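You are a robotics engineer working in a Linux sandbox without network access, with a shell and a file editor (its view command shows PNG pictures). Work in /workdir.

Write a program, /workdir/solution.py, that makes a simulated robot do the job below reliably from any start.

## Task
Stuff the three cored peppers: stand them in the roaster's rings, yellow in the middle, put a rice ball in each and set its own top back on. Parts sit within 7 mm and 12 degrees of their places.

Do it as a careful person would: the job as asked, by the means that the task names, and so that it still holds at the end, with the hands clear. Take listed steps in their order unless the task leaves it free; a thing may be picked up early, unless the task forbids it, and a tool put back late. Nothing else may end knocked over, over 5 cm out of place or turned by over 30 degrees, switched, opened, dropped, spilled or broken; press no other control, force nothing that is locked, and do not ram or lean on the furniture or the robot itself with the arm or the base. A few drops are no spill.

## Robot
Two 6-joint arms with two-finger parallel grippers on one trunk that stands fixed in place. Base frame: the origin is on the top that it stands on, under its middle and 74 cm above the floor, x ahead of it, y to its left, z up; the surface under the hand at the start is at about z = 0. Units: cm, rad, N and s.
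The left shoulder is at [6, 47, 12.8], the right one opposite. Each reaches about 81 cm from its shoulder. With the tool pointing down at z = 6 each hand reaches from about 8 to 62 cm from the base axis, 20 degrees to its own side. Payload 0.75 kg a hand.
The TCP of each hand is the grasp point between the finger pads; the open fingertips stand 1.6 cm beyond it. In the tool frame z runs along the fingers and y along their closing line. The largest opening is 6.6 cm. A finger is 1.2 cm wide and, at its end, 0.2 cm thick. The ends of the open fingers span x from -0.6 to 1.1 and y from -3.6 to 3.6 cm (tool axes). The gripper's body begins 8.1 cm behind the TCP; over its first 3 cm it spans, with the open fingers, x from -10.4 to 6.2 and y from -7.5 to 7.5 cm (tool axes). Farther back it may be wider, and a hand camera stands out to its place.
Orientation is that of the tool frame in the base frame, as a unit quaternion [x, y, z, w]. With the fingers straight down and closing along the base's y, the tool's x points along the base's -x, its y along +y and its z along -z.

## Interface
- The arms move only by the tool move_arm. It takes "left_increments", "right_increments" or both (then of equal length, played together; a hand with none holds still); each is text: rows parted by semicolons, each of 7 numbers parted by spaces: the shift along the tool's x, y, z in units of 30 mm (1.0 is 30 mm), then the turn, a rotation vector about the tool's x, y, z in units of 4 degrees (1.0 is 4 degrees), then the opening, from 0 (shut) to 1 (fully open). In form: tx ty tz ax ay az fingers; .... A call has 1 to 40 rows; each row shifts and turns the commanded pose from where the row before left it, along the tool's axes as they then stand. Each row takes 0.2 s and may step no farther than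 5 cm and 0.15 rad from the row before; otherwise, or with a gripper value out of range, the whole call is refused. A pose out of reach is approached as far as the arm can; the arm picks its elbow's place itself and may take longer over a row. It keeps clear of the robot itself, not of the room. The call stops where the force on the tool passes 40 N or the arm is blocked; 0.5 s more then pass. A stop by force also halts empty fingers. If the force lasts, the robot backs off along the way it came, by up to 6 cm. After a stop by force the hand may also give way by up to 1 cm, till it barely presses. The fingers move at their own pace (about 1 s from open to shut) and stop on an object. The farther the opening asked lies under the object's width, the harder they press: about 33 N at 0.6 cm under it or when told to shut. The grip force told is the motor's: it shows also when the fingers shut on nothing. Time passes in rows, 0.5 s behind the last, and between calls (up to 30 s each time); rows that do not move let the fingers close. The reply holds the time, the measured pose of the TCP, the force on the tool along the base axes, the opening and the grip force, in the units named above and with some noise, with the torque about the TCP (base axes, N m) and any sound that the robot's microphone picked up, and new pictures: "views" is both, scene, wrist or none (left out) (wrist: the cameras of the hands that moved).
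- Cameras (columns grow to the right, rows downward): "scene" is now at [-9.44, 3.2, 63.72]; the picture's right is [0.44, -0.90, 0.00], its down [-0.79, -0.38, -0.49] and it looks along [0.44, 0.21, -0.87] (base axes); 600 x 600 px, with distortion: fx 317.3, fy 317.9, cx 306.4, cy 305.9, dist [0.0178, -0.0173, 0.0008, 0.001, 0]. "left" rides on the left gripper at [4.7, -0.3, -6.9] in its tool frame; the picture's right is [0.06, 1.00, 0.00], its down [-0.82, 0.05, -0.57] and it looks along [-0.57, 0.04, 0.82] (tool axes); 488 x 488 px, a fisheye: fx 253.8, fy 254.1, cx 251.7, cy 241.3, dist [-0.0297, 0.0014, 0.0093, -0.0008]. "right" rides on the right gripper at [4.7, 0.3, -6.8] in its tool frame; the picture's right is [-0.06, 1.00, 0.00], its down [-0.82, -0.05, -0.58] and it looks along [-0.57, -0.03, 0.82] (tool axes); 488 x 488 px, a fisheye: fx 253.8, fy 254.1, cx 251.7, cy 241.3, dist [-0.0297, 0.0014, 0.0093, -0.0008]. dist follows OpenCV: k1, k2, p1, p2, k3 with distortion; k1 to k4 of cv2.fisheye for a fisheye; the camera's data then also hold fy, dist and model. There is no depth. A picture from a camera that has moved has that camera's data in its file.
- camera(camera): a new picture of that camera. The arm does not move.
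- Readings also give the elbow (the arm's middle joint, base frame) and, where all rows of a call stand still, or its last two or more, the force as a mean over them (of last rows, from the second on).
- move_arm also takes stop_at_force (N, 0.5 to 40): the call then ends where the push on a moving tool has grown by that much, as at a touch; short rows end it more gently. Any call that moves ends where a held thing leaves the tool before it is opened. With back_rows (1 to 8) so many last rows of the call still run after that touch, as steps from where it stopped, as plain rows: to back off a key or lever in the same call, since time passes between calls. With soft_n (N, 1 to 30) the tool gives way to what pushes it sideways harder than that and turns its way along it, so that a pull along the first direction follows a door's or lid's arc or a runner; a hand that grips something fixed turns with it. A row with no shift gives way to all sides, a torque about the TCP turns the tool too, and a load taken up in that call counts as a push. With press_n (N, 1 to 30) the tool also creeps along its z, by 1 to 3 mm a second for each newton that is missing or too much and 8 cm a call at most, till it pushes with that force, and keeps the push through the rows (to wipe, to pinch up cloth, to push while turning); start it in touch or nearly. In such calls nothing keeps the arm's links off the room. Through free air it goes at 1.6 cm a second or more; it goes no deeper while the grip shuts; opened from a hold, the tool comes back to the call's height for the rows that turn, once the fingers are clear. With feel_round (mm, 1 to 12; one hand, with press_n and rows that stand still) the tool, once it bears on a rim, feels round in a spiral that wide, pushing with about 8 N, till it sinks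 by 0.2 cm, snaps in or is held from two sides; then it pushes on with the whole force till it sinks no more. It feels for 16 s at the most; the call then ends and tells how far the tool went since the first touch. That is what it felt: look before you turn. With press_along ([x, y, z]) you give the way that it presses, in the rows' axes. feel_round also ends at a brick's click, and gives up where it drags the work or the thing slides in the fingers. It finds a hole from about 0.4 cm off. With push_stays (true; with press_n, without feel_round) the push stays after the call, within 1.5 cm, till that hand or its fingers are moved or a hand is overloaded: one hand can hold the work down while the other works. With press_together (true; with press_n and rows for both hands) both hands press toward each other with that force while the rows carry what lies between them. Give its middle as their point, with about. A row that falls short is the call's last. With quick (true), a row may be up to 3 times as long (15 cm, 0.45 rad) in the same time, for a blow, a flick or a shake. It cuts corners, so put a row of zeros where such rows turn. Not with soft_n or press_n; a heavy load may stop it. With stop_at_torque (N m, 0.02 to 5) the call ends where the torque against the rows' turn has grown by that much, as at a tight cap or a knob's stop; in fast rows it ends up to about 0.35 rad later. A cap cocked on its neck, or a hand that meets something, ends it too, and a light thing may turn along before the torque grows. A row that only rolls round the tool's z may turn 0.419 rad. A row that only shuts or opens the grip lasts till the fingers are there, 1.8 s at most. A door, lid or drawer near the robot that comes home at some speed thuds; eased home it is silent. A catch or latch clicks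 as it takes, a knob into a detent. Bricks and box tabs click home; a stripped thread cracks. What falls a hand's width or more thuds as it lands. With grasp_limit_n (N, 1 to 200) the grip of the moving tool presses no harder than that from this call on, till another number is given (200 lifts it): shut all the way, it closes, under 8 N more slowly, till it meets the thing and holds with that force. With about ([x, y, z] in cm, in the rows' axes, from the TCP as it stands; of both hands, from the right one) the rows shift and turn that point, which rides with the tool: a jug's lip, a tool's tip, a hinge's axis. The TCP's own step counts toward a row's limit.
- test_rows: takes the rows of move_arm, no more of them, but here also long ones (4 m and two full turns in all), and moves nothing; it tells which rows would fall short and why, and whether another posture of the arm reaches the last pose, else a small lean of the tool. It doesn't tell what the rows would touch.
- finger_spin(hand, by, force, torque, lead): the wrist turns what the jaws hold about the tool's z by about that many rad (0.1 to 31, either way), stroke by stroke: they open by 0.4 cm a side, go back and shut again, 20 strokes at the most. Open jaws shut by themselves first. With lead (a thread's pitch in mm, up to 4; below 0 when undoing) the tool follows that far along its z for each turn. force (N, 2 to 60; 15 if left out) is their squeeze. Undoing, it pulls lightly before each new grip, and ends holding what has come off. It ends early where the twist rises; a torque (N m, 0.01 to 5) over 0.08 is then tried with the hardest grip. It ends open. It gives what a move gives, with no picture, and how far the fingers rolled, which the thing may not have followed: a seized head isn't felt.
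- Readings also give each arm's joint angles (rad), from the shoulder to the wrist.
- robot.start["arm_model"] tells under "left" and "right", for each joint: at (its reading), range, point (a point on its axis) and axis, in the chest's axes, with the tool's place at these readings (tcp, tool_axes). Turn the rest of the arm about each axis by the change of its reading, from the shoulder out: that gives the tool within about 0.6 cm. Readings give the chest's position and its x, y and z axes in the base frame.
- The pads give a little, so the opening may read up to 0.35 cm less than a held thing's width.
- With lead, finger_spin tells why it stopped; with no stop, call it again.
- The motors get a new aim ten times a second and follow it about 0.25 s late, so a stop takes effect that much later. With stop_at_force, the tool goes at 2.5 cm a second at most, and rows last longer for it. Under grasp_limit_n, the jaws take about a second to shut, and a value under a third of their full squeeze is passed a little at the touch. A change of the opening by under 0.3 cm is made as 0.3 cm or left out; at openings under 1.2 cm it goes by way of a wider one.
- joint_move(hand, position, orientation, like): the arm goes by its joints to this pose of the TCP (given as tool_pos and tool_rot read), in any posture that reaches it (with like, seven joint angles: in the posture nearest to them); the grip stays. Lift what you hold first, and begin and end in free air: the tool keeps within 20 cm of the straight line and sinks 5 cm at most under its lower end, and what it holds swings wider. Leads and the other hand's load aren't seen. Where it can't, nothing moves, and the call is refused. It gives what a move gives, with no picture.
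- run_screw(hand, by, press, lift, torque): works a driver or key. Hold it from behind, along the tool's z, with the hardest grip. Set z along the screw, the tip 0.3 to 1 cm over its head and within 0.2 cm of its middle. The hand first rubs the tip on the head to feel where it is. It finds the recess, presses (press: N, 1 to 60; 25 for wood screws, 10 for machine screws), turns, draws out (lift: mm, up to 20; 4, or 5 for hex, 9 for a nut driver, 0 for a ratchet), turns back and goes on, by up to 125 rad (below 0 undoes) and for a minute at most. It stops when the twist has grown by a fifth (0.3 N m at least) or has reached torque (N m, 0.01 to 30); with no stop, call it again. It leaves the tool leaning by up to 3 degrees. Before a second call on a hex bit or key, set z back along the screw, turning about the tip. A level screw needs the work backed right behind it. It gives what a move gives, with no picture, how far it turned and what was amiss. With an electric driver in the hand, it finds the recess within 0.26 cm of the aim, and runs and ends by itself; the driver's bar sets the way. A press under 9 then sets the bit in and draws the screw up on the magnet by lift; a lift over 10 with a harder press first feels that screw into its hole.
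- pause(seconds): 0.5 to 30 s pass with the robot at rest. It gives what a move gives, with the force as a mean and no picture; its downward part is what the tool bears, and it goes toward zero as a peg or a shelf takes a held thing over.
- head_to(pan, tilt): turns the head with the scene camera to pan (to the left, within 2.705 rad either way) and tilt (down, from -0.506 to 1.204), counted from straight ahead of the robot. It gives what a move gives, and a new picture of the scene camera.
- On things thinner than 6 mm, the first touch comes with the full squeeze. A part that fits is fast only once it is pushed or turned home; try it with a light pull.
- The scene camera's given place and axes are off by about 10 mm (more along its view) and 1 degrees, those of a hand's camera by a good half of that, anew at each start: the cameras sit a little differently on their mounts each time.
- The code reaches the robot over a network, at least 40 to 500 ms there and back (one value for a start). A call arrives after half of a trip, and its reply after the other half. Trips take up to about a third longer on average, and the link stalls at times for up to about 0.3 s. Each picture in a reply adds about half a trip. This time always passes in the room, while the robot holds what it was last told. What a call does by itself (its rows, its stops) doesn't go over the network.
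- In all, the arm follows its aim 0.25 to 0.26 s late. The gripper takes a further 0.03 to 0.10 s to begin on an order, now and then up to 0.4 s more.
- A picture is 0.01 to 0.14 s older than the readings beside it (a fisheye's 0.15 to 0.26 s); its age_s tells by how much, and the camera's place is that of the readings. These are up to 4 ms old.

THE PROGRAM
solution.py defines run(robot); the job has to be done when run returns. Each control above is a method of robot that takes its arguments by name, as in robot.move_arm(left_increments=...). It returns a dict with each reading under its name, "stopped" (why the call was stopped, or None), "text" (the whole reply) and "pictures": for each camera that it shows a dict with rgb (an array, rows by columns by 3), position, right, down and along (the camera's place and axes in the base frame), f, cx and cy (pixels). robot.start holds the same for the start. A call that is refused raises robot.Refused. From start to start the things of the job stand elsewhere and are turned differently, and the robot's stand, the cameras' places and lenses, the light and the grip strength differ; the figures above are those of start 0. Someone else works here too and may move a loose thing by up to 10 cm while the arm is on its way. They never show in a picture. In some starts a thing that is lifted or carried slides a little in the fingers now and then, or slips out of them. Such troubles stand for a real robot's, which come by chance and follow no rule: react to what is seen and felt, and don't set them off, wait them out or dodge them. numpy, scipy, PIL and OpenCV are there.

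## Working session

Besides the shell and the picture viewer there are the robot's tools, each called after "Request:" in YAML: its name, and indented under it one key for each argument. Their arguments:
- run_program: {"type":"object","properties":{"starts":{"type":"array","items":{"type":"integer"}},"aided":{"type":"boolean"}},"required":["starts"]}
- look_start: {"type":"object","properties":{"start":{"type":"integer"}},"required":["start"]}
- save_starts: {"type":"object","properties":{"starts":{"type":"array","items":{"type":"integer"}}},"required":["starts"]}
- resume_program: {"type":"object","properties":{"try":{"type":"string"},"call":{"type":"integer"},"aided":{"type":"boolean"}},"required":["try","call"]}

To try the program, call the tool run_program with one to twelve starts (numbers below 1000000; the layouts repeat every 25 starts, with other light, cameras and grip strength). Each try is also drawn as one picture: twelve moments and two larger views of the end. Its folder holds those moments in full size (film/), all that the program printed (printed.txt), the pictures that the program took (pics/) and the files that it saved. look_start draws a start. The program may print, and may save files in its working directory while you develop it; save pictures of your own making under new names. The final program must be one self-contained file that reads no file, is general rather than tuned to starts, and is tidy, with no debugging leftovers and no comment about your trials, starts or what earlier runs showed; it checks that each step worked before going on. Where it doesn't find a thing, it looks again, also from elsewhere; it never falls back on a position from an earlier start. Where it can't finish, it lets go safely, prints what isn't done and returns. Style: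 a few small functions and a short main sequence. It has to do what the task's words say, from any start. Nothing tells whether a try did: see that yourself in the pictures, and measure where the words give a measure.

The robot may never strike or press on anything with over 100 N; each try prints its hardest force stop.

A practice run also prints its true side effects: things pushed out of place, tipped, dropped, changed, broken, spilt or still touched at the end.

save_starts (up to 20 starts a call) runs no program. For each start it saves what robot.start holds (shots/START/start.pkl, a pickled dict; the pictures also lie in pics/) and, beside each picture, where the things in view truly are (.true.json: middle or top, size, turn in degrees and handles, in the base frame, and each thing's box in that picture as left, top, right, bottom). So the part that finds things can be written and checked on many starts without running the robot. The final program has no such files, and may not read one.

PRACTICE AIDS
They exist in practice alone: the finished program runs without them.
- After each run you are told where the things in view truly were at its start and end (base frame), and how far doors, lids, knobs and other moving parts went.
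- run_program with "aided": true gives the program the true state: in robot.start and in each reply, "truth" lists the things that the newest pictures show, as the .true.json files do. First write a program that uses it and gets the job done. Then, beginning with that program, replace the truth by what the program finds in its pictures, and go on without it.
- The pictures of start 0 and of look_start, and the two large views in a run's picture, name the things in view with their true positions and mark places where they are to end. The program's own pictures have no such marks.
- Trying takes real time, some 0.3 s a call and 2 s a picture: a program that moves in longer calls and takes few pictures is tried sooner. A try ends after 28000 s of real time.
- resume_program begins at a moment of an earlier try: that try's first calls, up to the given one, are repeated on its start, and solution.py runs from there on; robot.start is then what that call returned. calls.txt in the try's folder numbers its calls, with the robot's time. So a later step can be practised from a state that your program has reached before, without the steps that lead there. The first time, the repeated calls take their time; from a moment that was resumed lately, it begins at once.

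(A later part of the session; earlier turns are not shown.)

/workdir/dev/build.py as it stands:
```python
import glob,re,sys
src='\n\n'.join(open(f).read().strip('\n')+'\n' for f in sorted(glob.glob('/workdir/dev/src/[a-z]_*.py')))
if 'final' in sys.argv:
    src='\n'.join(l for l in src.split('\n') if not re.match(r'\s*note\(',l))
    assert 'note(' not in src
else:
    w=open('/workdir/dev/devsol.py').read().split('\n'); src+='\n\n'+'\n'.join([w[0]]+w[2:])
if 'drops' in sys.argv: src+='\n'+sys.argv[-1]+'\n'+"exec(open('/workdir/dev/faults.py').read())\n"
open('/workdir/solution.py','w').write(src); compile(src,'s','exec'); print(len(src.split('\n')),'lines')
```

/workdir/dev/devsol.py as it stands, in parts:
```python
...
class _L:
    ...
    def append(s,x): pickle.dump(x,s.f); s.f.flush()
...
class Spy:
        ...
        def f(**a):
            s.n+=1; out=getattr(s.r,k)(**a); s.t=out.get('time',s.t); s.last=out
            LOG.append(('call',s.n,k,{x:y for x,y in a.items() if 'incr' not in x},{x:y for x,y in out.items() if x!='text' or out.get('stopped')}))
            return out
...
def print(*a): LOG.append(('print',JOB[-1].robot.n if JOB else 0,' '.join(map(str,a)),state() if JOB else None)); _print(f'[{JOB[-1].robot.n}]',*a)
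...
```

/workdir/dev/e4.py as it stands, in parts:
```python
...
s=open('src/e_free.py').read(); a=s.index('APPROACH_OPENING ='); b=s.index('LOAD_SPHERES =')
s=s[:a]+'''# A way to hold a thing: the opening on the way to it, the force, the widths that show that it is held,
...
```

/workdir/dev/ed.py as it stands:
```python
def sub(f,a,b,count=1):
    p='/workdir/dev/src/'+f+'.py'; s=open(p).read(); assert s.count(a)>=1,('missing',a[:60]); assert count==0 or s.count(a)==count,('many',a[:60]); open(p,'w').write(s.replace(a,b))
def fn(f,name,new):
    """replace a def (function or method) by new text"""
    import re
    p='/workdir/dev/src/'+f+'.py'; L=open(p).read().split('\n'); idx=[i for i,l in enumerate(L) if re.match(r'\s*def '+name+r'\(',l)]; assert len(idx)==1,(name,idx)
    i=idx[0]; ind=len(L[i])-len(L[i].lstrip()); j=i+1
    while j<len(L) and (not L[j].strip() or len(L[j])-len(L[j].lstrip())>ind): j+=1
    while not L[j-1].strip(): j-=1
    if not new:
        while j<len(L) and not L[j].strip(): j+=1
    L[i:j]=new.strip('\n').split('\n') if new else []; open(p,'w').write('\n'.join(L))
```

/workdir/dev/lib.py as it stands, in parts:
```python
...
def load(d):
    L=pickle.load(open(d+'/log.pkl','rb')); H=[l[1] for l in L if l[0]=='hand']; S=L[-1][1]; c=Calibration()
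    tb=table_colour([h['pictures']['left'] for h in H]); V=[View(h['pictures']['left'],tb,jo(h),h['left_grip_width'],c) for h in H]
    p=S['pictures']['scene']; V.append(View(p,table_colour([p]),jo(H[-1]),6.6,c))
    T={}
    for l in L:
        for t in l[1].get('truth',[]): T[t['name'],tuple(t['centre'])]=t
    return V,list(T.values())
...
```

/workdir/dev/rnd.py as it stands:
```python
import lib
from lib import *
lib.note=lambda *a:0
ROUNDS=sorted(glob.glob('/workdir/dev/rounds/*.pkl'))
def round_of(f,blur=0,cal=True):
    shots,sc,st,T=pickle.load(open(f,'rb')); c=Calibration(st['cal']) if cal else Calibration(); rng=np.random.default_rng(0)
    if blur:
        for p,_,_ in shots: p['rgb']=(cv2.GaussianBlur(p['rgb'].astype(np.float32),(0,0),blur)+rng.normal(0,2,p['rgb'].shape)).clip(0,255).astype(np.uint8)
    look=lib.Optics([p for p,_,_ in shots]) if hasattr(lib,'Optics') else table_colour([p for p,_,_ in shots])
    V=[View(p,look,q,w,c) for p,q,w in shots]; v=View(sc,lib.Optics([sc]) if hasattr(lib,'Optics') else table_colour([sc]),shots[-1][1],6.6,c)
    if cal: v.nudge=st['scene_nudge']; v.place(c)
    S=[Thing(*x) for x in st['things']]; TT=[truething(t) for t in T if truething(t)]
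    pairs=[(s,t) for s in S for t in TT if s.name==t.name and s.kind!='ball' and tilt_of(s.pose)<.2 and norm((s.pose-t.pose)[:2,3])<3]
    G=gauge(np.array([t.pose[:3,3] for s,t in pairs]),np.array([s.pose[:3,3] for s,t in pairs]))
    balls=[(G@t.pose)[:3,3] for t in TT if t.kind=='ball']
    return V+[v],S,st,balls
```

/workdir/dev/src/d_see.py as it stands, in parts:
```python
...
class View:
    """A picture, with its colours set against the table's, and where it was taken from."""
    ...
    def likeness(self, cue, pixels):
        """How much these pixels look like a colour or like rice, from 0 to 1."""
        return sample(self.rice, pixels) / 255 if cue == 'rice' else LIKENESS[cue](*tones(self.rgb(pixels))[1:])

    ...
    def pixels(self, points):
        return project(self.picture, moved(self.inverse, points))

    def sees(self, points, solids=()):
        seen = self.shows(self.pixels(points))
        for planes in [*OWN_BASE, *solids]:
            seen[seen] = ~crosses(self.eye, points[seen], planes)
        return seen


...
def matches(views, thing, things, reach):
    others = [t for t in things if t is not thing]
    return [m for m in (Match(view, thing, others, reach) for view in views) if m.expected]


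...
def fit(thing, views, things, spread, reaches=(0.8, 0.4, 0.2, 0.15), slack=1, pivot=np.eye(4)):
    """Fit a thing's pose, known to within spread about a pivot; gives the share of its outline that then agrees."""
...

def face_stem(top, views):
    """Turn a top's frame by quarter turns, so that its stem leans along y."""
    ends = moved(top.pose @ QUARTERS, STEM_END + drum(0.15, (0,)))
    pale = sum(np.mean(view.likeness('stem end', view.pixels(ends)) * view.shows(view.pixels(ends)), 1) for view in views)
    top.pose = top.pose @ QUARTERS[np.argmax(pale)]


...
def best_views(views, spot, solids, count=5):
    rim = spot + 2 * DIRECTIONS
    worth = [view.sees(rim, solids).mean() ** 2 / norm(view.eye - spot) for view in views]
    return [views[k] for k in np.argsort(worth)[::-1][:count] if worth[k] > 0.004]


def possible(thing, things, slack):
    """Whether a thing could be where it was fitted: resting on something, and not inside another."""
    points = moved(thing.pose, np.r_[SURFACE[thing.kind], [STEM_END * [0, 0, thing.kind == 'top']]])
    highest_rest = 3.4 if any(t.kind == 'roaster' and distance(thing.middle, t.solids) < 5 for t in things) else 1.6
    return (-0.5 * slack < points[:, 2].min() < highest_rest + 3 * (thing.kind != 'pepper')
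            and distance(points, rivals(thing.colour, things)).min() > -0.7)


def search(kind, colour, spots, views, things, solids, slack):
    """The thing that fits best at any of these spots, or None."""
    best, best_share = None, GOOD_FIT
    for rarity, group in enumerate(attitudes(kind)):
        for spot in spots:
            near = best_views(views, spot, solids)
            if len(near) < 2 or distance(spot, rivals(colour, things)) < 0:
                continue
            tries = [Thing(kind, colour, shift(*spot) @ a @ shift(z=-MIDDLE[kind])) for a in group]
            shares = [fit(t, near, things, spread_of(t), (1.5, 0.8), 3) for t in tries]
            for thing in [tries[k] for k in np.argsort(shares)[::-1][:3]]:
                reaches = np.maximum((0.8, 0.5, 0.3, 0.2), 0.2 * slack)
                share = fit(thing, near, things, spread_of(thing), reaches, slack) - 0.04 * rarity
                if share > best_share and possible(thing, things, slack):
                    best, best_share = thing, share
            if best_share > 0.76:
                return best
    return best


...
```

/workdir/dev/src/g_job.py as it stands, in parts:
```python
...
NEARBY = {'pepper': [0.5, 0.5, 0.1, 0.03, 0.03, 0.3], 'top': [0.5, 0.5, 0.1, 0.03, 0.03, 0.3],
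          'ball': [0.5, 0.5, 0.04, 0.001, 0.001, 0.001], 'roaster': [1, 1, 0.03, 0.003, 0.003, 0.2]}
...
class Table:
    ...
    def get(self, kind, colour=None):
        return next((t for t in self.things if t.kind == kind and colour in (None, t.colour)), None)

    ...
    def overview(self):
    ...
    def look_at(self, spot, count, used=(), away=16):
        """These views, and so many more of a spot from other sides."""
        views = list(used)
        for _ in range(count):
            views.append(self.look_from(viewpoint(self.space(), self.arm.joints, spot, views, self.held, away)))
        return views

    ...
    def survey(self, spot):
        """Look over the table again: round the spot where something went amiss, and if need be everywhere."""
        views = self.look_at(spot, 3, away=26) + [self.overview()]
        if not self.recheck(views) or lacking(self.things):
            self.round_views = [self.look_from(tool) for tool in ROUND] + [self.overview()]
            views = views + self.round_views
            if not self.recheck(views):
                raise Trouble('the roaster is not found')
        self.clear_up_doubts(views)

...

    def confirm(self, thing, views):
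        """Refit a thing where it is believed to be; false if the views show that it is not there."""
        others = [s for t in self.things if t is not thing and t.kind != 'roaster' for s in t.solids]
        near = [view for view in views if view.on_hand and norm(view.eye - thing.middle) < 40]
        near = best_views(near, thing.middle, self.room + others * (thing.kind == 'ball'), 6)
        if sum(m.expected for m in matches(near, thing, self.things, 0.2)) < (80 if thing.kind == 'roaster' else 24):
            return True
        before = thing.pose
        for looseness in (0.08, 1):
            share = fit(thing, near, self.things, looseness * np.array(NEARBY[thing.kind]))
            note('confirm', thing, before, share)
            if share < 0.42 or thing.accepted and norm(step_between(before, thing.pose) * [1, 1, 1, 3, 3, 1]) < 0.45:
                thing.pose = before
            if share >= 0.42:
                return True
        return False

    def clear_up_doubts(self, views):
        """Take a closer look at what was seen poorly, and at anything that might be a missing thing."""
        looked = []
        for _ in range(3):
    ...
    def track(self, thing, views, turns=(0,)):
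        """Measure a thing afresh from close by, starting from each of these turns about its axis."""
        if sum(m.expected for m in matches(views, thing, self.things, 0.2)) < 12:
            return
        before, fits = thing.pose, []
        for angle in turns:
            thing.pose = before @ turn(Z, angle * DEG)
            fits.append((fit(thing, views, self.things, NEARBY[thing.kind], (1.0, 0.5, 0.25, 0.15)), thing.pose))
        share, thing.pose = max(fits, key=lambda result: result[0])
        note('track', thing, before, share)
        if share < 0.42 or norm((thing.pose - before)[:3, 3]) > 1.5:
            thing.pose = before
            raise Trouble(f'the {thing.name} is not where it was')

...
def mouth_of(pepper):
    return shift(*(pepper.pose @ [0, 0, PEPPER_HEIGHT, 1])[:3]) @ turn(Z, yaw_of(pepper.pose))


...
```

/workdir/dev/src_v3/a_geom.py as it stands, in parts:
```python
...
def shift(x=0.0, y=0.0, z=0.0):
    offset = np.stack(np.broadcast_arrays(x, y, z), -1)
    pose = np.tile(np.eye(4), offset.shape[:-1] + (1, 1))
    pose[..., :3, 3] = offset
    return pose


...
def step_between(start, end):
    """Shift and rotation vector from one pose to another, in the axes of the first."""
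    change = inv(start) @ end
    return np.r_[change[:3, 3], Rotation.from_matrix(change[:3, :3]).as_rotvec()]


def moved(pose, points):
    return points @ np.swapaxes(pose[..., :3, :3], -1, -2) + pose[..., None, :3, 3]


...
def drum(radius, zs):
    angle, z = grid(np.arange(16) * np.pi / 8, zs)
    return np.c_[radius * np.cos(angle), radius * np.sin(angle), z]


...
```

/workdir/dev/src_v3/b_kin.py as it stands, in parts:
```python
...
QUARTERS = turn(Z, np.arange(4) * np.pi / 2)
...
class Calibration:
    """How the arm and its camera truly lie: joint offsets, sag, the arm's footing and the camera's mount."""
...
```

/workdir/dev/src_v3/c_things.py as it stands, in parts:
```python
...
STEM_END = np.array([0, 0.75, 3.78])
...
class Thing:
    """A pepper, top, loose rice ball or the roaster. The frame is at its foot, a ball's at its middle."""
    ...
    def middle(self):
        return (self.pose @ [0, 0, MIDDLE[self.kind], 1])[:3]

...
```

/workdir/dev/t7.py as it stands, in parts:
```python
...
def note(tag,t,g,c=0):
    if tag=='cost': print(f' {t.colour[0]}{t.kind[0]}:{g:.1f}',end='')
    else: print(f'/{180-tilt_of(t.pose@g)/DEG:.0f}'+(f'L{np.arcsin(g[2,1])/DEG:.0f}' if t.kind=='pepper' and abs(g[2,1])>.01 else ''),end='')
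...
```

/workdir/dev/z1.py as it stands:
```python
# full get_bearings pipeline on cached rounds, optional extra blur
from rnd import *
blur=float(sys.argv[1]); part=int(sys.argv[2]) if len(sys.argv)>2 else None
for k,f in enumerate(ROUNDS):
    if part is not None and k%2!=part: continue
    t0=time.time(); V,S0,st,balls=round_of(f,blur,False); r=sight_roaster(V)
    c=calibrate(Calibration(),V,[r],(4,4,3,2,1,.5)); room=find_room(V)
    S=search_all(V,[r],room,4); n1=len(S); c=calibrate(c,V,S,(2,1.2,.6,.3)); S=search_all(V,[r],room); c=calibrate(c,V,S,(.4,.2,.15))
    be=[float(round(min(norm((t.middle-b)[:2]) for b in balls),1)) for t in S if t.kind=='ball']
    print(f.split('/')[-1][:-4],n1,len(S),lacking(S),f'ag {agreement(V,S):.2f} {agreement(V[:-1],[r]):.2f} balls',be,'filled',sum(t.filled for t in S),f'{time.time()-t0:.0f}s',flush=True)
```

```bash
cd /workdir/dev; cat > z5.py <<'E'
# confirm shares at the final checks, crown statistics
from rnd import *
import multiprocessing as mp
def crown(top,views):
    pts=moved(top.pose,drum(0.75,(1.6,))); ends=moved(top.pose@QUARTERS,STEM_END+drum(0.15,(0,)))
    g=[np.mean(v.likeness('green',v.pixels(pts))) for v in views]; r=[np.mean(v.likeness('rice',v.pixels(pts))) for v in views]
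    return np.mean(g),np.max(r),np.max(np.mean([np.mean(v.likeness('stem end',v.pixels(ends)),1) for v in views],0))
def one(f):
    notes,shots=pickle.load(open(f,'rb')); out=[]
    def views(ns,st):
        V=[]
        for n in ns:
            if n not in shots: return
            pic,q,w,TT=shots[n]; pic=dict(pic)
            if BLUR: pic['rgb']=(cv2.GaussianBlur(pic['rgb'].astype(np.float32),(0,0),BLUR)+np.random.default_rng(n).normal(0,2.5,pic['rgb'].shape)).clip(0,255).astype(np.uint8)
            V.append(View(pic,st['table'],q,w,Calibration(st['cal'])))
        return V
    last=max([l[1] for l,_ in notes if l[2]=='confirm'],default=0)
    if '38' in f: last=350
    for (l0,_),(l,ns) in zip(notes,notes[1:]):
        st=l[6]; S=[Thing(*x) for x in st['things']]; t=S[l[3]]
        if l[2]=='confirm' and l[1]==last:
            V=views(ns[-3:],st)
            if not V: continue
            sh=[]
            for slack,off in ((1,0),(2,0),(2,1.5),(2,4)):
                t.pose=l[4]@shift(off*.7,off*.7); sh.append(fit(t,V,S,.08*np.array(NEARBY[t.kind]),slack=slack))
            t.pose=l[4]; out.append((f[10:-4],t.colour[0]+t.kind[0],*sh,*(crown(t,V) if t.kind=='top' else (0,0,0))))
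        if l[2]=='into' and l0[2]=='hold':
            V=views(ns[-2:],st)
            if not V: continue
            top=Thing('top',t.colour,mouth_of(t)); S2=[s for s in S if s.name!=top.name]+[top]; sh=[]
            for slack in (1,2):
                top.pose=mouth_of(t); sh.append(fit(top,V,S2,np.array(NEARBY['top']),slack=slack))
            out.append((f[10:-4],t.colour[0]+'no',*sh,0,0,*crown(top,V)))
    return out
BLUR=float(sys.argv[1])
with mp.Pool(2) as p: A=sum(p.map(one,sorted(glob.glob('close/*.pkl')),1),[])
for k in sorted({a[1] for a in A}):
    E=np.array([s[2:] for s in A if s[1]==k]); print(k,len(E),*[f'{n}{np.percentile(E[:,i],[0,50,100])}' for i,n in enumerate(('s1','s2','off1.5','off4','green','rice','end'))])
E
export OMP_NUM_THREADS=1 OPENBLAS_NUM_THREADS=1; python z5.py 0 2>&1 | tail; python z5.py 0.8 2>&1 | tail
```

```text
br 29 s1[0.42 0.61 0.7 ] s2[0.51 0.71 0.78] off1.5[0.05 0.08 0.23] off4[0.04 0.12 0.16] green[0. 0. 0.] rice[0. 0. 0.] end[0. 0. 0.]
gno 29 s1[0.5  0.63 0.71] s2[0.62 0.75 0.79] off1.5[0. 0. 0.] off4[0. 0. 0.] green[0.14 0.34 0.67] rice[0.18 0.35 0.66] end[0.   0.08 0.18]
gt 29 s1[0.63 0.76 0.83] s2[0.73 0.81 0.85] off1.5[0.11 0.3  0.48] off4[0.   0.03 0.09] green[0.92 1.   1.  ] rice[0. 0. 0.] end[0.44 0.74 0.92]
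rno 28 s1[0.21 0.49 0.69] s2[0.22 0.61 0.76] off1.5[0. 0. 0.] off4[0. 0. 0.] green[0. 0. 0.] rice[0.29 0.41 0.6 ] end[0.   0.01 0.05]
rt 28 s1[0.6  0.75 0.81] s2[0.76 0.81 0.84] off1.5[0.02 0.1  0.16] off4[0.   0.02 0.04] green[0.53 0.73 0.94] rice[0. 0. 0.] end[0.52 0.81 0.97]
yno 29 s1[0.21 0.55 0.69] s2[0.26 0.66 0.78] off1.5[0. 0. 0.] off4[0. 0. 0.] green[0. 0. 0.] rice[0.28 0.41 0.91] end[0.   0.02 0.38]
yp 1 s1[0.21 0.21 0.21] s2[0.3 0.3 0.3] off1.5[0.16 0.16 0.16] off4[0.1 0.1 0.1] green[0. 0. 0.] rice[0. 0. 0.] end[0. 0. 0.]
yt 29 s1[0.39 0.72 0.81] s2[0.47 0.79 0.84] off1.5[0.01 0.08 0.16] off4[0.   0.02 0.05] green[0.63 0.78 0.9 ] rice[0. 0. 0.] end[0.62 0.9  0.96]
br 29 s1[0.42 0.56 0.66] s2[0.5  0.67 0.74] off1.5[0.06 0.08 0.22] off4[0.03 0.11 0.15] green[0. 0. 0.] rice[0. 0. 0.] end[0. 0. 0.]
gno 29 s1[0.48 0.63 0.72] s2[0.63 0.74 0.8 ] off1.5[0. 0. 0.] off4[0. 0. 0.] green[0.11 0.35 0.67] rice[0.18 0.32 0.63] end[0.   0.07 0.16]
gt 29 s1[0.64 0.76 0.83] s2[0.73 0.81 0.85] off1.5[0.12 0.3  0.47] off4[0.   0.03 0.09] green[0.92 1.   1.  ] rice[0. 0. 0.] end[0.44 0.71 0.93]
rno 28 s1[0.21 0.48 0.66] s2[0.23 0.62 0.76] off1.5[0. 0. 0.] off4[0. 0. 0.] green[0. 0. 0.] rice[0.28 0.38 0.55] end[0.   0.01 0.05]
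rt 28 s1[0.61 0.74 0.81] s2[0.74 0.8  0.83] off1.5[0.02 0.09 0.16] off4[0.   0.02 0.05] green[0.5  0.7  0.93] rice[0. 0. 0.] end[0.47 0.8  0.98]
yno 29 s1[0.19 0.54 0.71] s2[0.28 0.69 0.78] off1.5[0. 0. 0.] off4[0. 0. 0.] green[0. 0. 0.] rice[0.24 0.37 0.9 ] end[0.   0.02 0.38]
yp 1 s1[0.21 0.21 0.21] s2[0.3 0.3 0.3] off1.5[0.17 0.17 0.17] off4[0.09 0.09 0.09] green[0. 0. 0.] rice[0. 0. 0.] end[0. 0. 0.]
yt 29 s1[0.35 0.72 0.8 ] s2[0.44 0.79 0.83] off1.5[0.01 0.08 0.18] off4[0.   0.02 0.05] green[0.62 0.76 0.88] rice[0. 0. 0.] end[0.6  0.89 0.94]
```

```bash
cd /workdir/dev; python - <<'E'
from ed import *
sub('d_see',"""def face_stem(top, views):""","""def crown_missing(thing, views):
    \"\"\"Whether what seems a top on a pepper is only the pepper's rim: no green shows round the stem, or rice does.\"\"\"
    if thing.kind != 'top' or thing.middle[2] < 5:
        return False
    points = moved(thing.pose, drum(0.75, (1.6,)))
    eyes = [(inv(thing.pose) @ view.pose)[:3, 3] for view in views]
    shown = [[np.mean(view.likeness(cue, view.pixels(points))) for cue in ('green', 'rice')]
             for view, eye in zip(views, eyes) if 0.5 * norm(eye) < eye[2] and norm(eye) < 40 and view.sees(points).all()]
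    note('crown', thing, shown)
    return bool(shown) and np.mean(shown, 0) @ [1, -3] < 0.25


def face_stem(top, views):""")
sub('d_see',"""                if share > best_share and possible(thing, things, slack):""","""                if share > best_share and possible(thing, things, slack) and not crown_missing(thing, near):""")
sub('g_job',"""        if share < 0.42 or norm((thing.pose - before)[:3, 3]) > 1.5:""","""        if share < 0.42 or norm((thing.pose - before)[:3, 3]) > 1.5 or crown_missing(thing, views):""")
fn('g_job','confirm','''
    def confirm(self, thing, views):
        """Refit a thing where it is believed to be; false if the views show that it is not there."""
        others = [s for t in self.things if t is not thing and t.kind != 'roaster' for s in t.solids]
        near = [view for view in views if view.on_hand and norm(view.eye - thing.middle) < 40]
        near = best_views(near, thing.middle, self.room + others * (thing.kind == 'ball'), 6)
        if sum(m.expected for m in matches(near, thing, self.things, 0.2)) < (80 if thing.kind == 'roaster' else 24):
            return thing.kind != 'roaster'
        before, enough = thing.pose, 0.25 if thing.accepted and thing.kind == 'top' else 0.42
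        for looseness in (0.08, 1):
            share = fit(thing, near, self.things, looseness * np.array(NEARBY[thing.kind]), slack=2)
            note('confirm', thing, before, share)
            there = share >= enough and not crown_missing(thing, near)
            unmoved = thing.accepted and norm(step_between(before, thing.pose) * [1, 1, 1, 3, 3, 1]) < 0.45
            if unmoved or not there:
                thing.pose = before
            if there:
                return True
        return False
''')
sub('g_job',"""        views = self.look_at(spot, 3, away=26) + [self.overview()]
""","""        views = self.look_at(spot, 3, away=26)
        views += self.look_at(self.get('roaster').middle, 2, away=26) + [self.overview()]
""")
E
sed -i 's/return np.mean(g),np.max(r),/return np.mean(g)-3*np.mean(r),float(crown_missing(top,views)),/' z5.py
export OMP_NUM_THREADS=1 OPENBLAS_NUM_THREADS=1; python z5.py 0 2>&1 | cut -d' ' -f1,2,3- | sed 's/s1.*off4[^]]*]//' | tail; cat faults.py
```

```text
br 29  green[0. 0. 0.] rice[0. 0. 0.] end[0. 0. 0.]
gno 29  green[-1.02 -0.33  0.14] rice[1. 1. 1.] end[0.   0.08 0.18]
gt 29  green[0.92 1.   1.  ] rice[0. 0. 0.] end[0.44 0.74 0.92]
rno 28  green[-1.23 -0.81 -0.47] rice[1. 1. 1.] end[0.   0.01 0.05]
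rt 28  green[0.53 0.73 0.94] rice[0. 0. 0.] end[0.52 0.81 0.97]
yno 29  green[-1.37 -0.93 -0.44] rice[1. 1. 1.] end[0.   0.02 0.38]
yp 1  green[0. 0. 0.] rice[0. 0. 0.] end[0. 0. 0.]
yt 29  green[0.63 0.78 0.9 ] rice[0. 0. 0.] end[0.62 0.9  0.96]
# ---- practice only: let go of carried things at random moments, to exercise the recovery
class F: rng=None; rows=None; left=DROPS
_send=Arm.send; _pick=Job.pick
def pick(self,thing):
    if F.rng is None: F.rng=np.random.default_rng(int(abs(self.robot.start['pictures']['scene']['position'][0])*1e4)+SEED)
    _pick(self,thing)
    F.rows=int(F.rng.uniform(0,SPAN)) if F.left>0 and F.rng.random()<CHANCE[thing.kind] else None
Job.pick=pick
def send(self,commands,**o):
    j=JOB[-1]
    if j.held and F.rows is not None and len(commands)>3 and self.opening==0:
        if F.rows<len(commands):
            k,F.rows=F.rows,None; F.left-=1
            if k: _send(self,commands[:k])
            self.opening=min(self.width+1.2,6.6); _send(self,[self.command]*3); self.opening=0; _send(self,[self.command]*6)
            self.command,self.sense,self.adrift=self.joints,np.zeros(6),True
            raise Trouble(f'DROP {j.held.name} {(self.tool@j.grip)[:3,3].round()}')
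        F.rows-=len(commands)
    _send(self,commands,**o)
Arm.send=send
# ---- practice only: act as if someone had moved a thing, by shifting what is believed about it
F.moves=globals().get('MOVES',0)
def jolt(j,t):
    a=F.rng.uniform(0,7); r=F.rng.uniform(3,10); c=shift(*t.middle[:2])@shift(r*np.cos(a),r*np.sin(a))@turn(Z,F.rng.uniform(-.5,.5))@shift(*-t.middle[:2])
    group=[x for x in j.things if x is t or t.kind=='roaster' and x is not j.held and x.over(t)]
    if distance((c@[*t.middle,1])[:3],j.room+OWN_BASE+[s for x in j.things if x not in group for s in x.solids])<(8 if t.kind=='roaster' else 4): return
    for x in group: x.pose=c@x.pose
    F.moves-=1; print(f'JOLT {t.name} {r:.0f}')
_pick2=Job.pick
def pick2(self,thing):
    if F.rng is None: F.rng=np.random.default_rng(int(abs(self.robot.start['pictures']['scene']['position'][0])*1e4)+SEED)
    if F.moves>0 and F.rng.random()<.25 and not thing.over(self.get('roaster')): jolt(self,thing)
    _pick2(self,thing)
    if F.moves>0 and F.rng.random()<.25: jolt(self,self.get('roaster'))
Job.pick=pick2
```

```bash
cd /workdir/dev; python - <<'E'
from ed import *
sub('g_job',"""        before, enough = thing.pose, 0.25 if thing.accepted and thing.kind == 'top' else 0.42
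        for looseness in (0.08, 1):
""","""        before = thing.pose
        for looseness, enough in ((0.08, 0.45), (1, 0.25 if thing.accepted and thing.kind == 'top' else 0.45)):
""")
E
python build.py
```

```text
1713 lines
```

Request:
run_program:
  starts: [50,51,52,53,54,55,56,57,58,59]

```text
start 50: the program ran to its end; ended at 815 s after 313 calls; force stops 0; side effects: none; picture: runs/020_start50/film.png
truly, at the start (base frame, cm): pepper roaster middle [23.6, 11.0, 1.6], turned 180.0 degrees; cored red pepper middle [31.7, 44.1, 3.8], turned -102.0 degrees; rice ball middle [27.9, -5.5, 2.3], turned -81.0 degrees; red pepper top middle [22.6, 25.5, 2.0], turned 61.0 degrees; cored yellow pepper middle [32.5, 27.9, 2.8], turned 25.0 degrees; rice ball middle [34.6, -3.3, 2.3], turned -11.0 degrees; yellow pepper top middle [22.6, 50.4, 3.0], turned -120.0 degrees; cored green pepper middle [42.5, 23.7, 2.8], turned 172.0 degrees; rice ball middle [41.7, -3.2, 2.3], turned 59.0 degrees; green pepper top middle [17.8, 38.2, 2.6], turned 43.0 degrees; leaflet middle [58.2, -52.1, 13.3], turned -90.0 degrees; freezer caddy middle [30.8, -52.1, 1.1], turned -90.0 degrees; green pepper wedge middle [40.1, -33.2, 2.3], turned -120.0 degrees; orange pepper wedge middle [32.3, -33.6, 2.3], turned 70.0 degrees; green pepper wedge middle [24.8, -33.4, 2.3], turned -75.0 degrees; small white chopping board middle [32.3, -29.6, 0.5], turned -90.0 degrees
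truly, at the end (base frame, cm): pepper roaster middle [23.6, 11.0, 1.6], turned 180.0 degrees; cored red pepper middle [15.4, 10.9, 3.2], turned 178.0 degrees; red pepper top middle [15.3, 10.9, 7.9], turned 0.0 degrees; cored yellow pepper middle [23.4, 11.0, 3.2], turned -2.0 degrees; yellow pepper top middle [23.4, 10.9, 7.9], turned -179.0 degrees; cored green pepper middle [31.8, 10.9, 3.2], turned 179.0 degrees; green pepper top middle [31.6, 10.9, 7.9], turned 82.0 degrees; bamboo chopping board middle [32.8, 42.1, 0.5], turned -90.0 degrees; orange pepper wedge middle [32.3, -33.6, 2.3], turned 70.0 degrees; green pepper wedge middle [24.8, -33.4, 2.3], turned -75.0 degrees; green pepper wedge middle [40.1, -33.2, 2.3], turned -120.0 degrees; freezer caddy middle [30.8, -52.1, 1.1], turned -90.0 degrees; leaflet middle [58.2, 13.9, 13.3], turned -90.0 degrees; small white chopping board middle [32.3, -29.6, 0.5], turned -90.0 degrees; green pepper wedge middle [32.4, -25.6, 2.3], turned 110.0 degrees; red pepper wedge middle [25.0, -25.8, 2.3], turned -110.0 degrees
[313] Done.
t=815 calls=313 cpu=32 mem=208

start 51: the program ran to its end; ended at 833 s after 314 calls; force stops 0; side effects: none; picture: runs/020_start51/film.png
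truly, at the start (base frame, cm): pepper roaster middle [27.5, 16.9, 1.6], turned 158.0 degrees; cored red pepper middle [20.0, 45.7, 3.8], turned 119.0 degrees; rice ball middle [18.7, -12.0, 2.3], turned -82.0 degrees; red pepper top middle [53.5, 43.6, 2.0], turned -149.0 degrees; cored yellow pepper middle [13.7, 33.0, 2.7], turned 89.0 degrees; rice ball middle [25.5, -10.0, 2.3], turned -12.0 degrees; yellow pepper top middle [39.1, 35.5, 3.0], turned 16.0 degrees; cored green pepper middle [27.4, 56.2, 2.8], turned 112.0 degrees; rice ball middle [32.5, -10.0, 2.3], turned 58.0 degrees; green pepper top middle [37.1, 52.8, 2.6], turned 62.0 degrees; leaflet middle [58.2, -52.1, 13.3], turned -90.0 degrees; freezer caddy middle [30.8, -52.1, 1.1], turned -90.0 degrees; green pepper wedge middle [40.1, -33.2, 2.3], turned -120.0 degrees; orange pepper wedge middle [32.3, -33.6, 2.3], turned 70.0 degrees; green pepper wedge middle [24.8, -33.4, 2.3], turned -75.0 degrees; small white chopping board middle [32.3, -29.6, 0.5], turned -90.0 degrees
truly, at the end (base frame, cm): pepper roaster middle [27.5, 16.9, 1.6], turned 158.0 degrees; cored red pepper middle [19.6, 20.2, 3.2], turned 68.0 degrees; red pepper top middle [19.5, 20.3, 7.9], turned 158.0 degrees; cored yellow pepper middle [27.6, 16.6, 3.2], turned 162.0 degrees; yellow pepper top middle [27.5, 16.6, 7.9], turned -19.0 degrees; cored green pepper middle [34.8, 13.8, 3.2], turned 69.0 degrees; green pepper top middle [34.8, 13.8, 7.9], turned -17.0 degrees; bamboo chopping board middle [32.8, 42.1, 0.5], turned -90.0 degrees; orange pepper wedge middle [32.3, -33.6, 2.3], turned 70.0 degrees; green pepper wedge middle [24.8, -33.4, 2.3], turned -75.0 degrees; green pepper wedge middle [40.1, -33.2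, 2.3], turned -120.0 degrees; freezer caddy middle [30.8, -52.1, 1.1], turned -90.0 degrees; small white chopping board middle [32.3, -29.6, 0.5], turned -90.0 degrees; green pepper wedge middle [32.4, -25.6, 2.3], turned 110.0 degrees; red pepper wedge middle [25.0, -25.8, 2.3], turned -110.0 degrees; yellow pepper wedge middle [39.9, -25.8, 2.3], turned -65.0 degrees
[314] Done.
t=833 calls=314 cpu=29 mem=208

start 52: the program ran to its end; ended at 875 s after 348 calls; force stops 0; side effects: none; picture: runs/020_start52/film.png
truly, at the start (base frame, cm): pepper roaster middle [27.4, 17.5, 1.6], turned 178.0 degrees; cored red pepper middle [42.8, 35.7, 3.8], turned 85.0 degrees; rice ball middle [18.3, 1.0, 2.3], turned -120.0 degrees; red pepper top middle [52.4, 52.3, 2.0], turned 178.0 degrees; cored yellow pepper middle [20.9, 34.7, 3.8], turned -126.0 degrees; rice ball middle [24.9, -1.7, 2.3], turned -50.0 degrees; yellow pepper top middle [3.1, 32.4, 2.0], turned 118.0 degrees; cored green pepper middle [31.0, 55.6, 2.8], turned 33.0 degrees; rice ball middle [30.4, -6.1, 2.3], turned 20.0 degrees; green pepper top middle [60.4, 43.3, 2.0], turned 87.0 degrees; leaflet middle [58.2, -52.1, 13.3], turned -90.0 degrees; freezer caddy middle [30.8, -52.1, 1.1], turned -90.0 degrees; green pepper wedge middle [40.1, -33.2, 2.3], turned -120.0 degrees; orange pepper wedge middle [32.3, -33.6, 2.3], turned 70.0 degrees; green pepper wedge middle [24.8, -33.4, 2.3], turned -75.0 degrees; bamboo chopping board middle [32.8, 42.1, 0.5], turned -90.0 degrees
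truly, at the end (base frame, cm): pepper roaster middle [27.2, 17.5, 1.6], turned 178.0 degrees; cored red pepper middle [35.3, 17.1, 3.2], turned -1.0 degrees; red pepper top middle [35.2, 17.1, 7.9], turned 176.0 degrees; cored yellow pepper middle [27.2, 17.6, 3.2], turned 178.0 degrees; yellow pepper top middle [27.0, 17.6, 7.9], turned 177.0 degrees; cored green pepper middle [19.1, 17.6, 3.2], turned -2.0 degrees; green pepper top middle [19.2, 17.6, 7.9], turned -2.0 degrees; bamboo chopping board middle [32.8, 42.1, 0.5], turned -90.0 degrees; orange pepper wedge middle [32.3, -33.6, 2.3], turned 70.0 degrees; green pepper wedge middle [24.8, -33.4, 2.3], turned -75.0 degrees; green pepper wedge middle [40.1, -33.2, 2.3], turned -120.0 degrees; freezer caddy middle [30.8, -52.1, 1.1], turned -90.0 degrees; leaflet middle [58.2, 13.9, 13.3], turned -90.0 degrees; small white chopping board middle [32.3, -29.6, 0.5], turned -90.0 degrees; green pepper wedge middle [32.4, -25.6, 2.3], turned 110.0 degrees; red pepper wedge middle [25.0, -25.8, 2.3], turned -110.0 degrees
[68] Looking again: the arm stopped: stopped in row 9 (left hand): the held thing left the tool; the commanded pose is now the measured one
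[117] Looking again: the red pepper is not where it was
[348] Done.
t=875 calls=348 cpu=35 mem=205

start 53: the program ran to its end; ended at 1042 s after 390 calls; force stops 0; side effects: none; picture: runs/020_start53/film.png
truly, at the start (base frame, cm): pepper roaster middle [22.2, 15.5, 1.6], turned -168.0 degrees; cored red pepper middle [43.4, 27.7, 2.8], turned 131.0 degrees; rice ball middle [25.5, -1.5, 2.3], turned -96.0 degrees; red pepper top middle [53.5, 47.0, 2.5], turned -118.0 degrees; cored yellow pepper middle [21.7, 32.6, 2.8], turned -105.0 degrees; rice ball middle [32.6, -1.2, 2.3], turned -26.0 degrees; yellow pepper top middle [22.7, 46.6, 2.6], turned -5.0 degrees; cored green pepper middle [15.6, 58.3, 2.8], turned -155.0 degrees; rice ball middle [39.5, -2.9, 2.3], turned 44.0 degrees; green pepper top middle [29.7, 36.9, 2.7], turned 92.0 degrees; freezer caddy middle [35.8, -47.1, 1.1], turned -90.0 degrees; leaflet middle [63.2, -47.1, 13.3], turned -90.0 degrees; orange pepper wedge middle [37.3, -28.6, 2.3], turned 70.0 degrees; mixed pepper tub middle [43.3, -65.6, 2.7], turned -90.0 degrees; green pepper wedge middle [45.1, -28.2, 2.3], turned -120.0 degrees; green pepper wedge middle [29.8, -28.4, 2.3], turned -75.0 degrees
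truly, at the end (base frame, cm): pepper roaster middle [22.2, 15.5, 1.6], turned -168.0 degrees; cored red pepper middle [30.3, 16.9, 3.2], turned 103.0 degrees; red pepper top middle [30.2, 17.0, 7.9], turned -165.0 degrees; cored yellow pepper middle [22.2, 15.7, 3.2], turned -167.0 degrees; yellow pepper top middle [22.3, 15.9, 7.9], turned 15.0 degrees; cored green pepper middle [14.3, 13.8, 3.2], turned 13.0 degrees; green pepper top middle [14.4, 13.8, 7.9], turned 13.0 degrees; freezer caddy middle [35.8, -47.1, 1.1], turned -90.0 degrees; bamboo chopping board middle [37.8, 47.1, 0.5], turned -90.0 degrees; green pepper wedge middle [29.8, -28.4, 2.3], turned -75.0 degrees; orange pepper wedge middle [37.3, -28.6, 2.3], turned 70.0 degrees; leaflet middle [62.9, 17.8, 13.3], turned -90.0 degrees; green pepper wedge middle [45.1, -28.2, 2.3], turned -120.0 degrees; small white chopping board middle [37.3, -24.6, 0.5], turned -90.0 degrees; red pepper wedge middle [30.0, -20.8, 2.3], turned -110.0 degrees; green pepper wedge middle [37.4, -20.6, 2.3], turned 110.0 degrees
[99] Looking again: the arm stopped: stopped in row 15 (left hand): the held thing left the tool; the commanded pose is now the measured one
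[171] Looking again: the arm stopped: stopped in row 9 (left hand): the held thing left the tool; the commanded pose is now the measured one
[390] Done.
t=1042 calls=390 cpu=43 mem=204

start 54: the program ran to its end; ended at 816 s after 336 calls; force stops 0; side effects: none; picture: runs/020_start54/film.png
truly, at the start (base frame, cm): pepper roaster middle [32.8, 17.5, 1.6], turned -90.0 degrees; cored red pepper middle [44.5, 55.3, 2.8], turned 1.0 degrees; rice ball middle [27.2, -4.3, 2.3], turned -89.0 degrees; red pepper top middle [12.9, 15.4, 2.0], turned 147.0 degrees; cored yellow pepper middle [21.0, 49.1, 3.8], turned 96.0 degrees; rice ball middle [34.2, -3.2, 2.3], turned -19.0 degrees; yellow pepper top middle [6.1, 32.7, 2.0], turned 173.0 degrees; cored green pepper middle [36.6, 44.4, 3.8], turned -71.0 degrees; rice ball middle [41.2, -4.1, 2.3], turned 51.0 degrees; green pepper top middle [52.8, 41.8, 2.0], turned -67.0 degrees; oblong plate middle [34.2, -3.7, 0.6], turned -89.0 degrees; green pepper wedge middle [32.4, -25.6, 2.3], turned 110.0 degrees; red pepper wedge middle [25.0, -25.8, 2.3], turned -110.0 degrees; leaflet middle [58.2, 9.3, 13.3], turned -90.0 degrees; yellow pepper wedge middle [39.9, -25.8, 2.3], turned -65.0 degrees; bamboo chopping board middle [32.8, 42.1, 0.5], turned -90.0 degrees
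truly, at the end (base frame, cm): pepper roaster middle [32.8, 17.5, 1.6], turned -90.0 degrees; cored red pepper middle [33.0, 25.5, 3.2], turned 5.0 degrees; red pepper top middle [32.7, 25.6, 7.9], turned -176.0 degrees; cored yellow pepper middle [32.7, 17.3, 3.2], turned 1.0 degrees; yellow pepper top middle [32.6, 17.2, 7.9], turned -179.0 degrees; cored green pepper middle [32.8, 9.3, 3.2], turned -89.0 degrees; green pepper top middle [32.8, 9.5, 7.9], turned -87.0 degrees; orange pepper wedge middle [32.2, -33.6, 2.3], turned 70.0 degrees; bamboo chopping board middle [32.8, 42.1, 0.5], turned -90.0 degrees; green pepper wedge middle [24.7, -33.4, 2.3], turned -75.0 degrees; green pepper wedge middle [40.1, -33.2, 2.3], turned -120.0 degrees; freezer caddy middle [30.8, -52.1, 1.1], turned -90.0 degrees; small white chopping board middle [32.3, -29.6, 0.5], turned -90.0 degrees; green pepper wedge middle [32.4, -25.6, 2.3], turned 110.0 degrees; red pepper wedge middle [25.0, -25.8, 2.3], turned -110.0 degrees; yellow pepper wedge middle [39.9, -25.8, 2.3], turned -65.0 degrees
[118] Looking again: the green pepper is not where it was
[336] Done.
t=816 calls=336 cpu=35 mem=203

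start 55: the program ran to its end; ended at 970 s after 344 calls; force stops 0; side effects: none; picture: runs/020_start55/film.png
truly, at the start (base frame, cm): pepper roaster middle [39.0, 14.6, 1.6], turned -68.0 degrees; cored red pepper middle [48.1, 39.3, 3.8], turned 84.0 degrees; rice ball middle [32.8, -9.3, 2.3], turned -84.0 degrees; red pepper top middle [29.4, 46.6, 3.0], turned 41.0 degrees; cored yellow pepper middle [19.7, 20.2, 2.8], turned -8.0 degrees; rice ball middle [39.7, -7.6, 2.3], turned -14.0 degrees; yellow pepper top middle [15.1, 31.2, 2.0], turned 144.0 degrees; cored green pepper middle [42.9, 46.9, 3.8], turned 175.0 degrees; rice ball middle [46.8, -7.9, 2.3], turned 56.0 degrees; green pepper top middle [64.8, 49.0, 2.0], turned -20.0 degrees; oblong plate middle [39.7, -8.1, 0.6], turned -84.0 degrees; green pepper wedge middle [37.4, -25.6, 2.3], turned 110.0 degrees; red pepper wedge middle [30.0, -25.8, 2.3], turned -110.0 degrees; yellow pepper wedge middle [44.9, -25.8, 2.3], turned -65.0 degrees; small white chopping board middle [37.3, -29.6, 0.5], turned -90.0 degrees; bamboo chopping board middle [38.3, 46.0, 0.5], turned -89.0 degrees
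truly, at the end (base frame, cm): pepper roaster middle [39.0, 14.6, 1.6], turned -68.0 degrees; cored red pepper middle [35.8, 22.1, 3.2], turned 111.0 degrees; red pepper top middle [35.9, 22.0, 7.9], turned 23.0 degrees; cored yellow pepper middle [38.8, 14.4, 3.2], turned 22.0 degrees; yellow pepper top middle [38.9, 14.6, 7.9], turned 114.0 degrees; cored green pepper middle [42.0, 7.3, 3.2], turned 113.0 degrees; green pepper top middle [41.9, 7.7, 7.9], turned -67.0 degrees; green pepper wedge middle [29.7, -33.4, 2.3], turned -75.0 degrees; orange pepper wedge middle [37.2, -33.6, 2.3], turned 70.0 degrees; bamboo chopping board middle [38.3, 46.0, 0.5], turned -89.0 degrees; freezer caddy middle [35.8, -52.1, 1.1], turned -90.0 degrees; green pepper wedge middle [45.1, -33.2, 2.3], turned -120.0 degrees; small white chopping board middle [37.3, -29.6, 0.5], turned -90.0 degrees; red pepper wedge middle [30.0, -25.8, 2.3], turned -110.0 degrees; green pepper wedge middle [37.4, -25.6, 2.3], turned 110.0 degrees; leaflet middle [63.2, 13.9, 13.3], turned -90.0 degrees
[267] Looking again: the green top is not where it was
[316] Looking again: the arm does not follow
[344] Done.
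t=970 calls=344 cpu=30 mem=207

start 56: the program ran to its end; ended at 946 s after 361 calls; force stops 0; side effects: none; picture: runs/020_start56/film.png
truly, at the start (base frame, cm): pepper roaster middle [34.7, 10.9, 1.6], turned -170.0 degrees; cored red pepper middle [56.5, 43.4, 2.7], turned -69.0 degrees; rice ball middle [17.2, -8.9, 2.3], turned -78.0 degrees; red pepper top middle [42.0, 24.5, 2.0], turned 126.0 degrees; cored yellow pepper middle [31.9, 40.6, 3.8], turned 171.0 degrees; rice ball middle [23.8, -6.5, 2.3], turned -8.0 degrees; yellow pepper top middle [12.9, 19.5, 2.0], turned -93.0 degrees; cored green pepper middle [31.2, 24.4, 2.8], turned 146.0 degrees; rice ball middle [30.9, -6.0, 2.3], turned 62.0 degrees; green pepper top middle [38.0, 54.5, 2.5], turned -135.0 degrees; oblong plate middle [24.0, -6.9, 0.6], turned -78.0 degrees; bamboo chopping board middle [36.6, 42.7, 0.5], turned -89.0 degrees; red pepper wedge middle [30.0, -25.8, 2.3], turned -110.0 degrees; green pepper wedge middle [37.4, -25.6, 2.3], turned 110.0 degrees; leaflet middle [60.6, 8.8, 13.3], turned -90.0 degrees; yellow pepper wedge middle [44.9, -25.8, 2.3], turned -65.0 degrees
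truly, at the end (base frame, cm): pepper roaster middle [34.7, 10.9, 1.6], turned -170.0 degrees; cored red pepper middle [26.4, 9.4, 3.2], turned -79.0 degrees; red pepper top middle [26.3, 9.6, 7.9], turned 103.0 degrees; cored yellow pepper middle [34.7, 11.0, 3.2], turned 98.0 degrees; yellow pepper top middle [34.8, 11.2, 7.9], turned -78.0 degrees; cored green pepper middle [42.8, 12.5, 3.2], turned 99.0 degrees; green pepper top middle [42.7, 12.4, 7.9], turned 102.0 degrees; bamboo chopping board middle [36.6, 42.7, 0.5], turned -89.0 degrees; green pepper wedge middle [29.7, -33.4, 2.3], turned -75.0 degrees; orange pepper wedge middle [37.2, -33.6, 2.3], turned 70.0 degrees; freezer caddy middle [35.8, -52.1, 1.1], turned -90.0 degrees; green pepper wedge middle [45.1, -33.2, 2.3], turned -120.0 degrees; red pepper wedge middle [30.0, -25.8, 2.3], turned -110.0 degrees; small white chopping board middle [37.3, -29.6, 0.5], turned -90.0 degrees; green pepper wedge middle [37.4, -25.6, 2.3], turned 110.0 degrees; yellow pepper wedge middle [44.9, -25.8, 2.3], turned -65.0 degrees
[57] Looking again: the arm does not follow
[59] Looking again: the arm does not follow
[61] Looking again: the arm does not follow
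[361] Done.
t=946 calls=361 cpu=40 mem=206

start 57: the program ran to its end; ended at 756 s after 286 calls; force stops 0; side effects: none; picture: runs/020_start57/film.png
truly, at the start (base frame, cm): pepper roaster middle [32.4, 19.6, 1.6], turned -157.0 degrees; cored red pepper middle [24.4, 44.0, 3.8], turned -58.0 degrees; rice ball middle [28.2, -1.4, 2.3], turned -87.0 degrees; red pepper top middle [46.8, 59.2, 2.0], turned -75.0 degrees; cored yellow pepper middle [11.0, 29.0, 2.8], turned -52.0 degrees; rice ball middle [35.2, -0.1, 2.3], turned -17.0 degrees; yellow pepper top middle [35.0, 48.9, 3.0], turned 0.0 degrees; cored green pepper middle [25.0, 58.7, 2.8], turned -102.0 degrees; rice ball middle [42.2, -0.7, 2.3], turned 53.0 degrees; green pepper top middle [55.7, 45.0, 2.0], turned -129.0 degrees; oblong plate middle [35.2, -0.6, 0.6], turned -87.0 degrees; bamboo chopping board middle [35.0, 44.3, 0.5], turned -90.0 degrees; red pepper wedge middle [30.0, -20.8, 2.3], turned -110.0 degrees; green pepper wedge middle [37.4, -20.6, 2.3], turned 110.0 degrees; yellow pepper wedge middle [44.9, -20.8, 2.3], turned -65.0 degrees; small white chopping board middle [37.3, -24.6, 0.5], turned -90.0 degrees
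truly, at the end (base frame, cm): pepper roaster middle [32.4, 19.6, 1.6], turned -157.0 degrees; cored red pepper middle [40.1, 22.7, 3.2], turned -68.0 degrees; red pepper top middle [40.1, 22.7, 7.9], turned -69.0 degrees; cored yellow pepper middle [32.5, 19.5, 3.2], turned -68.0 degrees; yellow pepper top middle [32.6, 19.6, 7.9], turned -64.0 degrees; cored green pepper middle [24.7, 16.5, 3.2], turned -157.0 degrees; green pepper top middle [24.9, 16.5, 7.9], turned 111.0 degrees; bamboo chopping board middle [35.0, 44.3, 0.5], turned -90.0 degrees; freezer caddy middle [35.8, -47.1, 1.1], turned -90.0 degrees; green pepper wedge middle [29.7, -28.4, 2.3], turned -75.0 degrees; orange pepper wedge middle [37.3, -28.6, 2.3], turned 70.0 degrees; leaflet middle [61.7, 15.0, 13.3], turned -90.0 degrees; green pepper wedge middle [45.1, -28.2, 2.3], turned -120.0 degrees; small white chopping board middle [37.3, -24.6, 0.5], turned -90.0 degrees; red pepper wedge middle [30.0, -20.8, 2.3], turned -110.0 degrees; green pepper wedge middle [37.4, -20.6, 2.3], turned 110.0 degrees
[286] Done.
t=756 calls=286 cpu=26 mem=205

start 58: the program ran to its end; ended at 782 s after 300 calls; force stops 0; side effects: none; picture: runs/020_start58/film.png
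truly, at the start (base frame, cm): pepper roaster middle [32.7, 29.3, 1.6], turned 0.0 degrees; cored red pepper middle [59.8, 50.5, 2.8], turned -96.0 degrees; rice ball middle [30.7, -3.1, 2.3], turned -97.0 degrees; red pepper top middle [32.6, 17.6, 2.0], turned -2.0 degrees; cored yellow pepper middle [42.5, 13.4, 2.8], turned 44.0 degrees; rice ball middle [37.8, -3.0, 2.3], turned -27.0 degrees; yellow pepper top middle [22.0, 45.8, 3.0], turned 158.0 degrees; cored green pepper middle [39.6, 59.9, 3.0], turned 21.0 degrees; rice ball middle [44.6, -4.8, 2.3], turned 43.0 degrees; green pepper top middle [45.0, 51.9, 3.0], turned 82.0 degrees; oblong plate middle [37.8, -3.5, 0.6], turned -97.0 degrees; red pepper wedge middle [30.0, -20.8, 2.3], turned -110.0 degrees; green pepper wedge middle [37.4, -20.6, 2.3], turned 110.0 degrees; bamboo chopping board middle [35.6, 48.6, 0.5], turned -98.0 degrees; yellow pepper wedge middle [44.9, -20.8, 2.3], turned -65.0 degrees; small white chopping board middle [37.3, -24.6, 0.5], turned -90.0 degrees
truly, at the end (base frame, cm): pepper roaster middle [32.7, 29.3, 1.6], turned 0.0 degrees; cored red pepper middle [41.0, 29.2, 3.2], turned 179.0 degrees; red pepper top middle [41.0, 29.2, 7.9], turned -2.0 degrees; cored yellow pepper middle [32.7, 29.3, 3.2], turned 89.0 degrees; yellow pepper top middle [32.8, 29.2, 7.9], turned 84.0 degrees; cored green pepper middle [24.5, 29.4, 3.2], turned -1.0 degrees; green pepper top middle [24.5, 29.3, 7.9], turned 0.0 degrees; freezer caddy middle [35.8, -47.1, 1.1], turned -90.0 degrees; leaflet middle [62.6, 20.0, 13.3], turned -91.0 degrees; green pepper wedge middle [29.7, -28.4, 2.3], turned -75.0 degrees; bamboo chopping board middle [35.6, 48.6, 0.5], turned -98.0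 degrees; orange pepper wedge middle [37.3, -28.6, 2.3], turned 70.0 degrees; green pepper wedge middle [45.1, -28.2, 2.3], turned -120.0 degrees; small white chopping board middle [37.3, -24.6, 0.5], turned -90.0 degrees; red pepper wedge middle [30.0, -20.8, 2.3], turned -110.0 degrees; green pepper wedge middle [37.4, -20.6, 2.3], turned 110.0 degrees
[31] Looking again: the yellow pepper is not where it was
[300] Done.
t=782 calls=300 cpu=28 mem=207

start 59: the program ran to its end; ended at 785 s after 292 calls; force stops 0; side effects: none; picture: runs/020_start59/film.png
truly, at the start (base frame, cm): pepper roaster middle [32.0, 15.5, 1.6], turned -90.0 degrees; cored red pepper middle [42.4, 25.9, 2.8], turned -166.0 degrees; rice ball middle [18.2, -6.2, 2.3], turned -92.0 degrees; red pepper top middle [13.2, 14.4, 2.0], turned 133.0 degrees; cored yellow pepper middle [24.3, 41.8, 3.8], turned -105.0 degrees; rice ball middle [25.2, -5.5, 2.3], turned -22.0 degrees; yellow pepper top middle [32.8, 42.2, 3.0], turned -21.0 degrees; cored green pepper middle [43.1, 55.1, 2.8], turned 61.0 degrees; rice ball middle [32.2, -6.8, 2.3], turned 48.0 degrees; green pepper top middle [21.2, 25.0, 2.0], turned 176.0 degrees; leaflet middle [58.2, -52.1, 13.3], turned -90.0 degrees; freezer caddy middle [30.8, -52.1, 1.1], turned -90.0 degrees; green pepper wedge middle [40.1, -33.2, 2.3], turned -120.0 degrees; orange pepper wedge middle [32.3, -33.6, 2.3], turned 70.0 degrees; green pepper wedge middle [24.8, -33.4, 2.3], turned -75.0 degrees; small white chopping board middle [32.3, -29.6, 0.5], turned -90.0 degrees
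truly, at the end (base frame, cm): pepper roaster middle [32.0, 15.5, 1.6], turned -90.0 degrees; cored red pepper middle [31.9, 7.7, 3.2], turned 178.0 degrees; red pepper top middle [31.9, 7.6, 7.9], turned 178.0 degrees; cored yellow pepper middle [31.8, 15.8, 3.2], turned 179.0 degrees; yellow pepper top middle [31.8, 15.7, 7.9], turned -90.0 degrees; cored green pepper middle [32.2, 23.8, 3.2], turned 89.0 degrees; green pepper top middle [32.1, 23.8, 7.9], turned 180.0 degrees; orange pepper wedge middle [32.3, -33.6, 2.3], turned 70.0 degrees; bamboo chopping board middle [32.8, 42.1, 0.5], turned -90.0 degrees; leaflet middle [58.2, 13.9, 13.3], turned -90.0 degrees; green pepper wedge middle [24.8, -33.4, 2.3], turned -75.0 degrees; green pepper wedge middle [40.1, -33.2, 2.3], turned -120.0 degrees; freezer caddy middle [30.8, -52.1, 1.1], turned -90.0 degrees; small white chopping board middle [32.3, -29.6, 0.5], turned -90.0 degrees; green pepper wedge middle [32.4, -25.6, 2.3], turned 110.0 degrees; red pepper wedge middle [25.0, -25.8, 2.3], turned -110.0 degrees
[292] Done.
t=785 calls=292 cpu=26 mem=208
```

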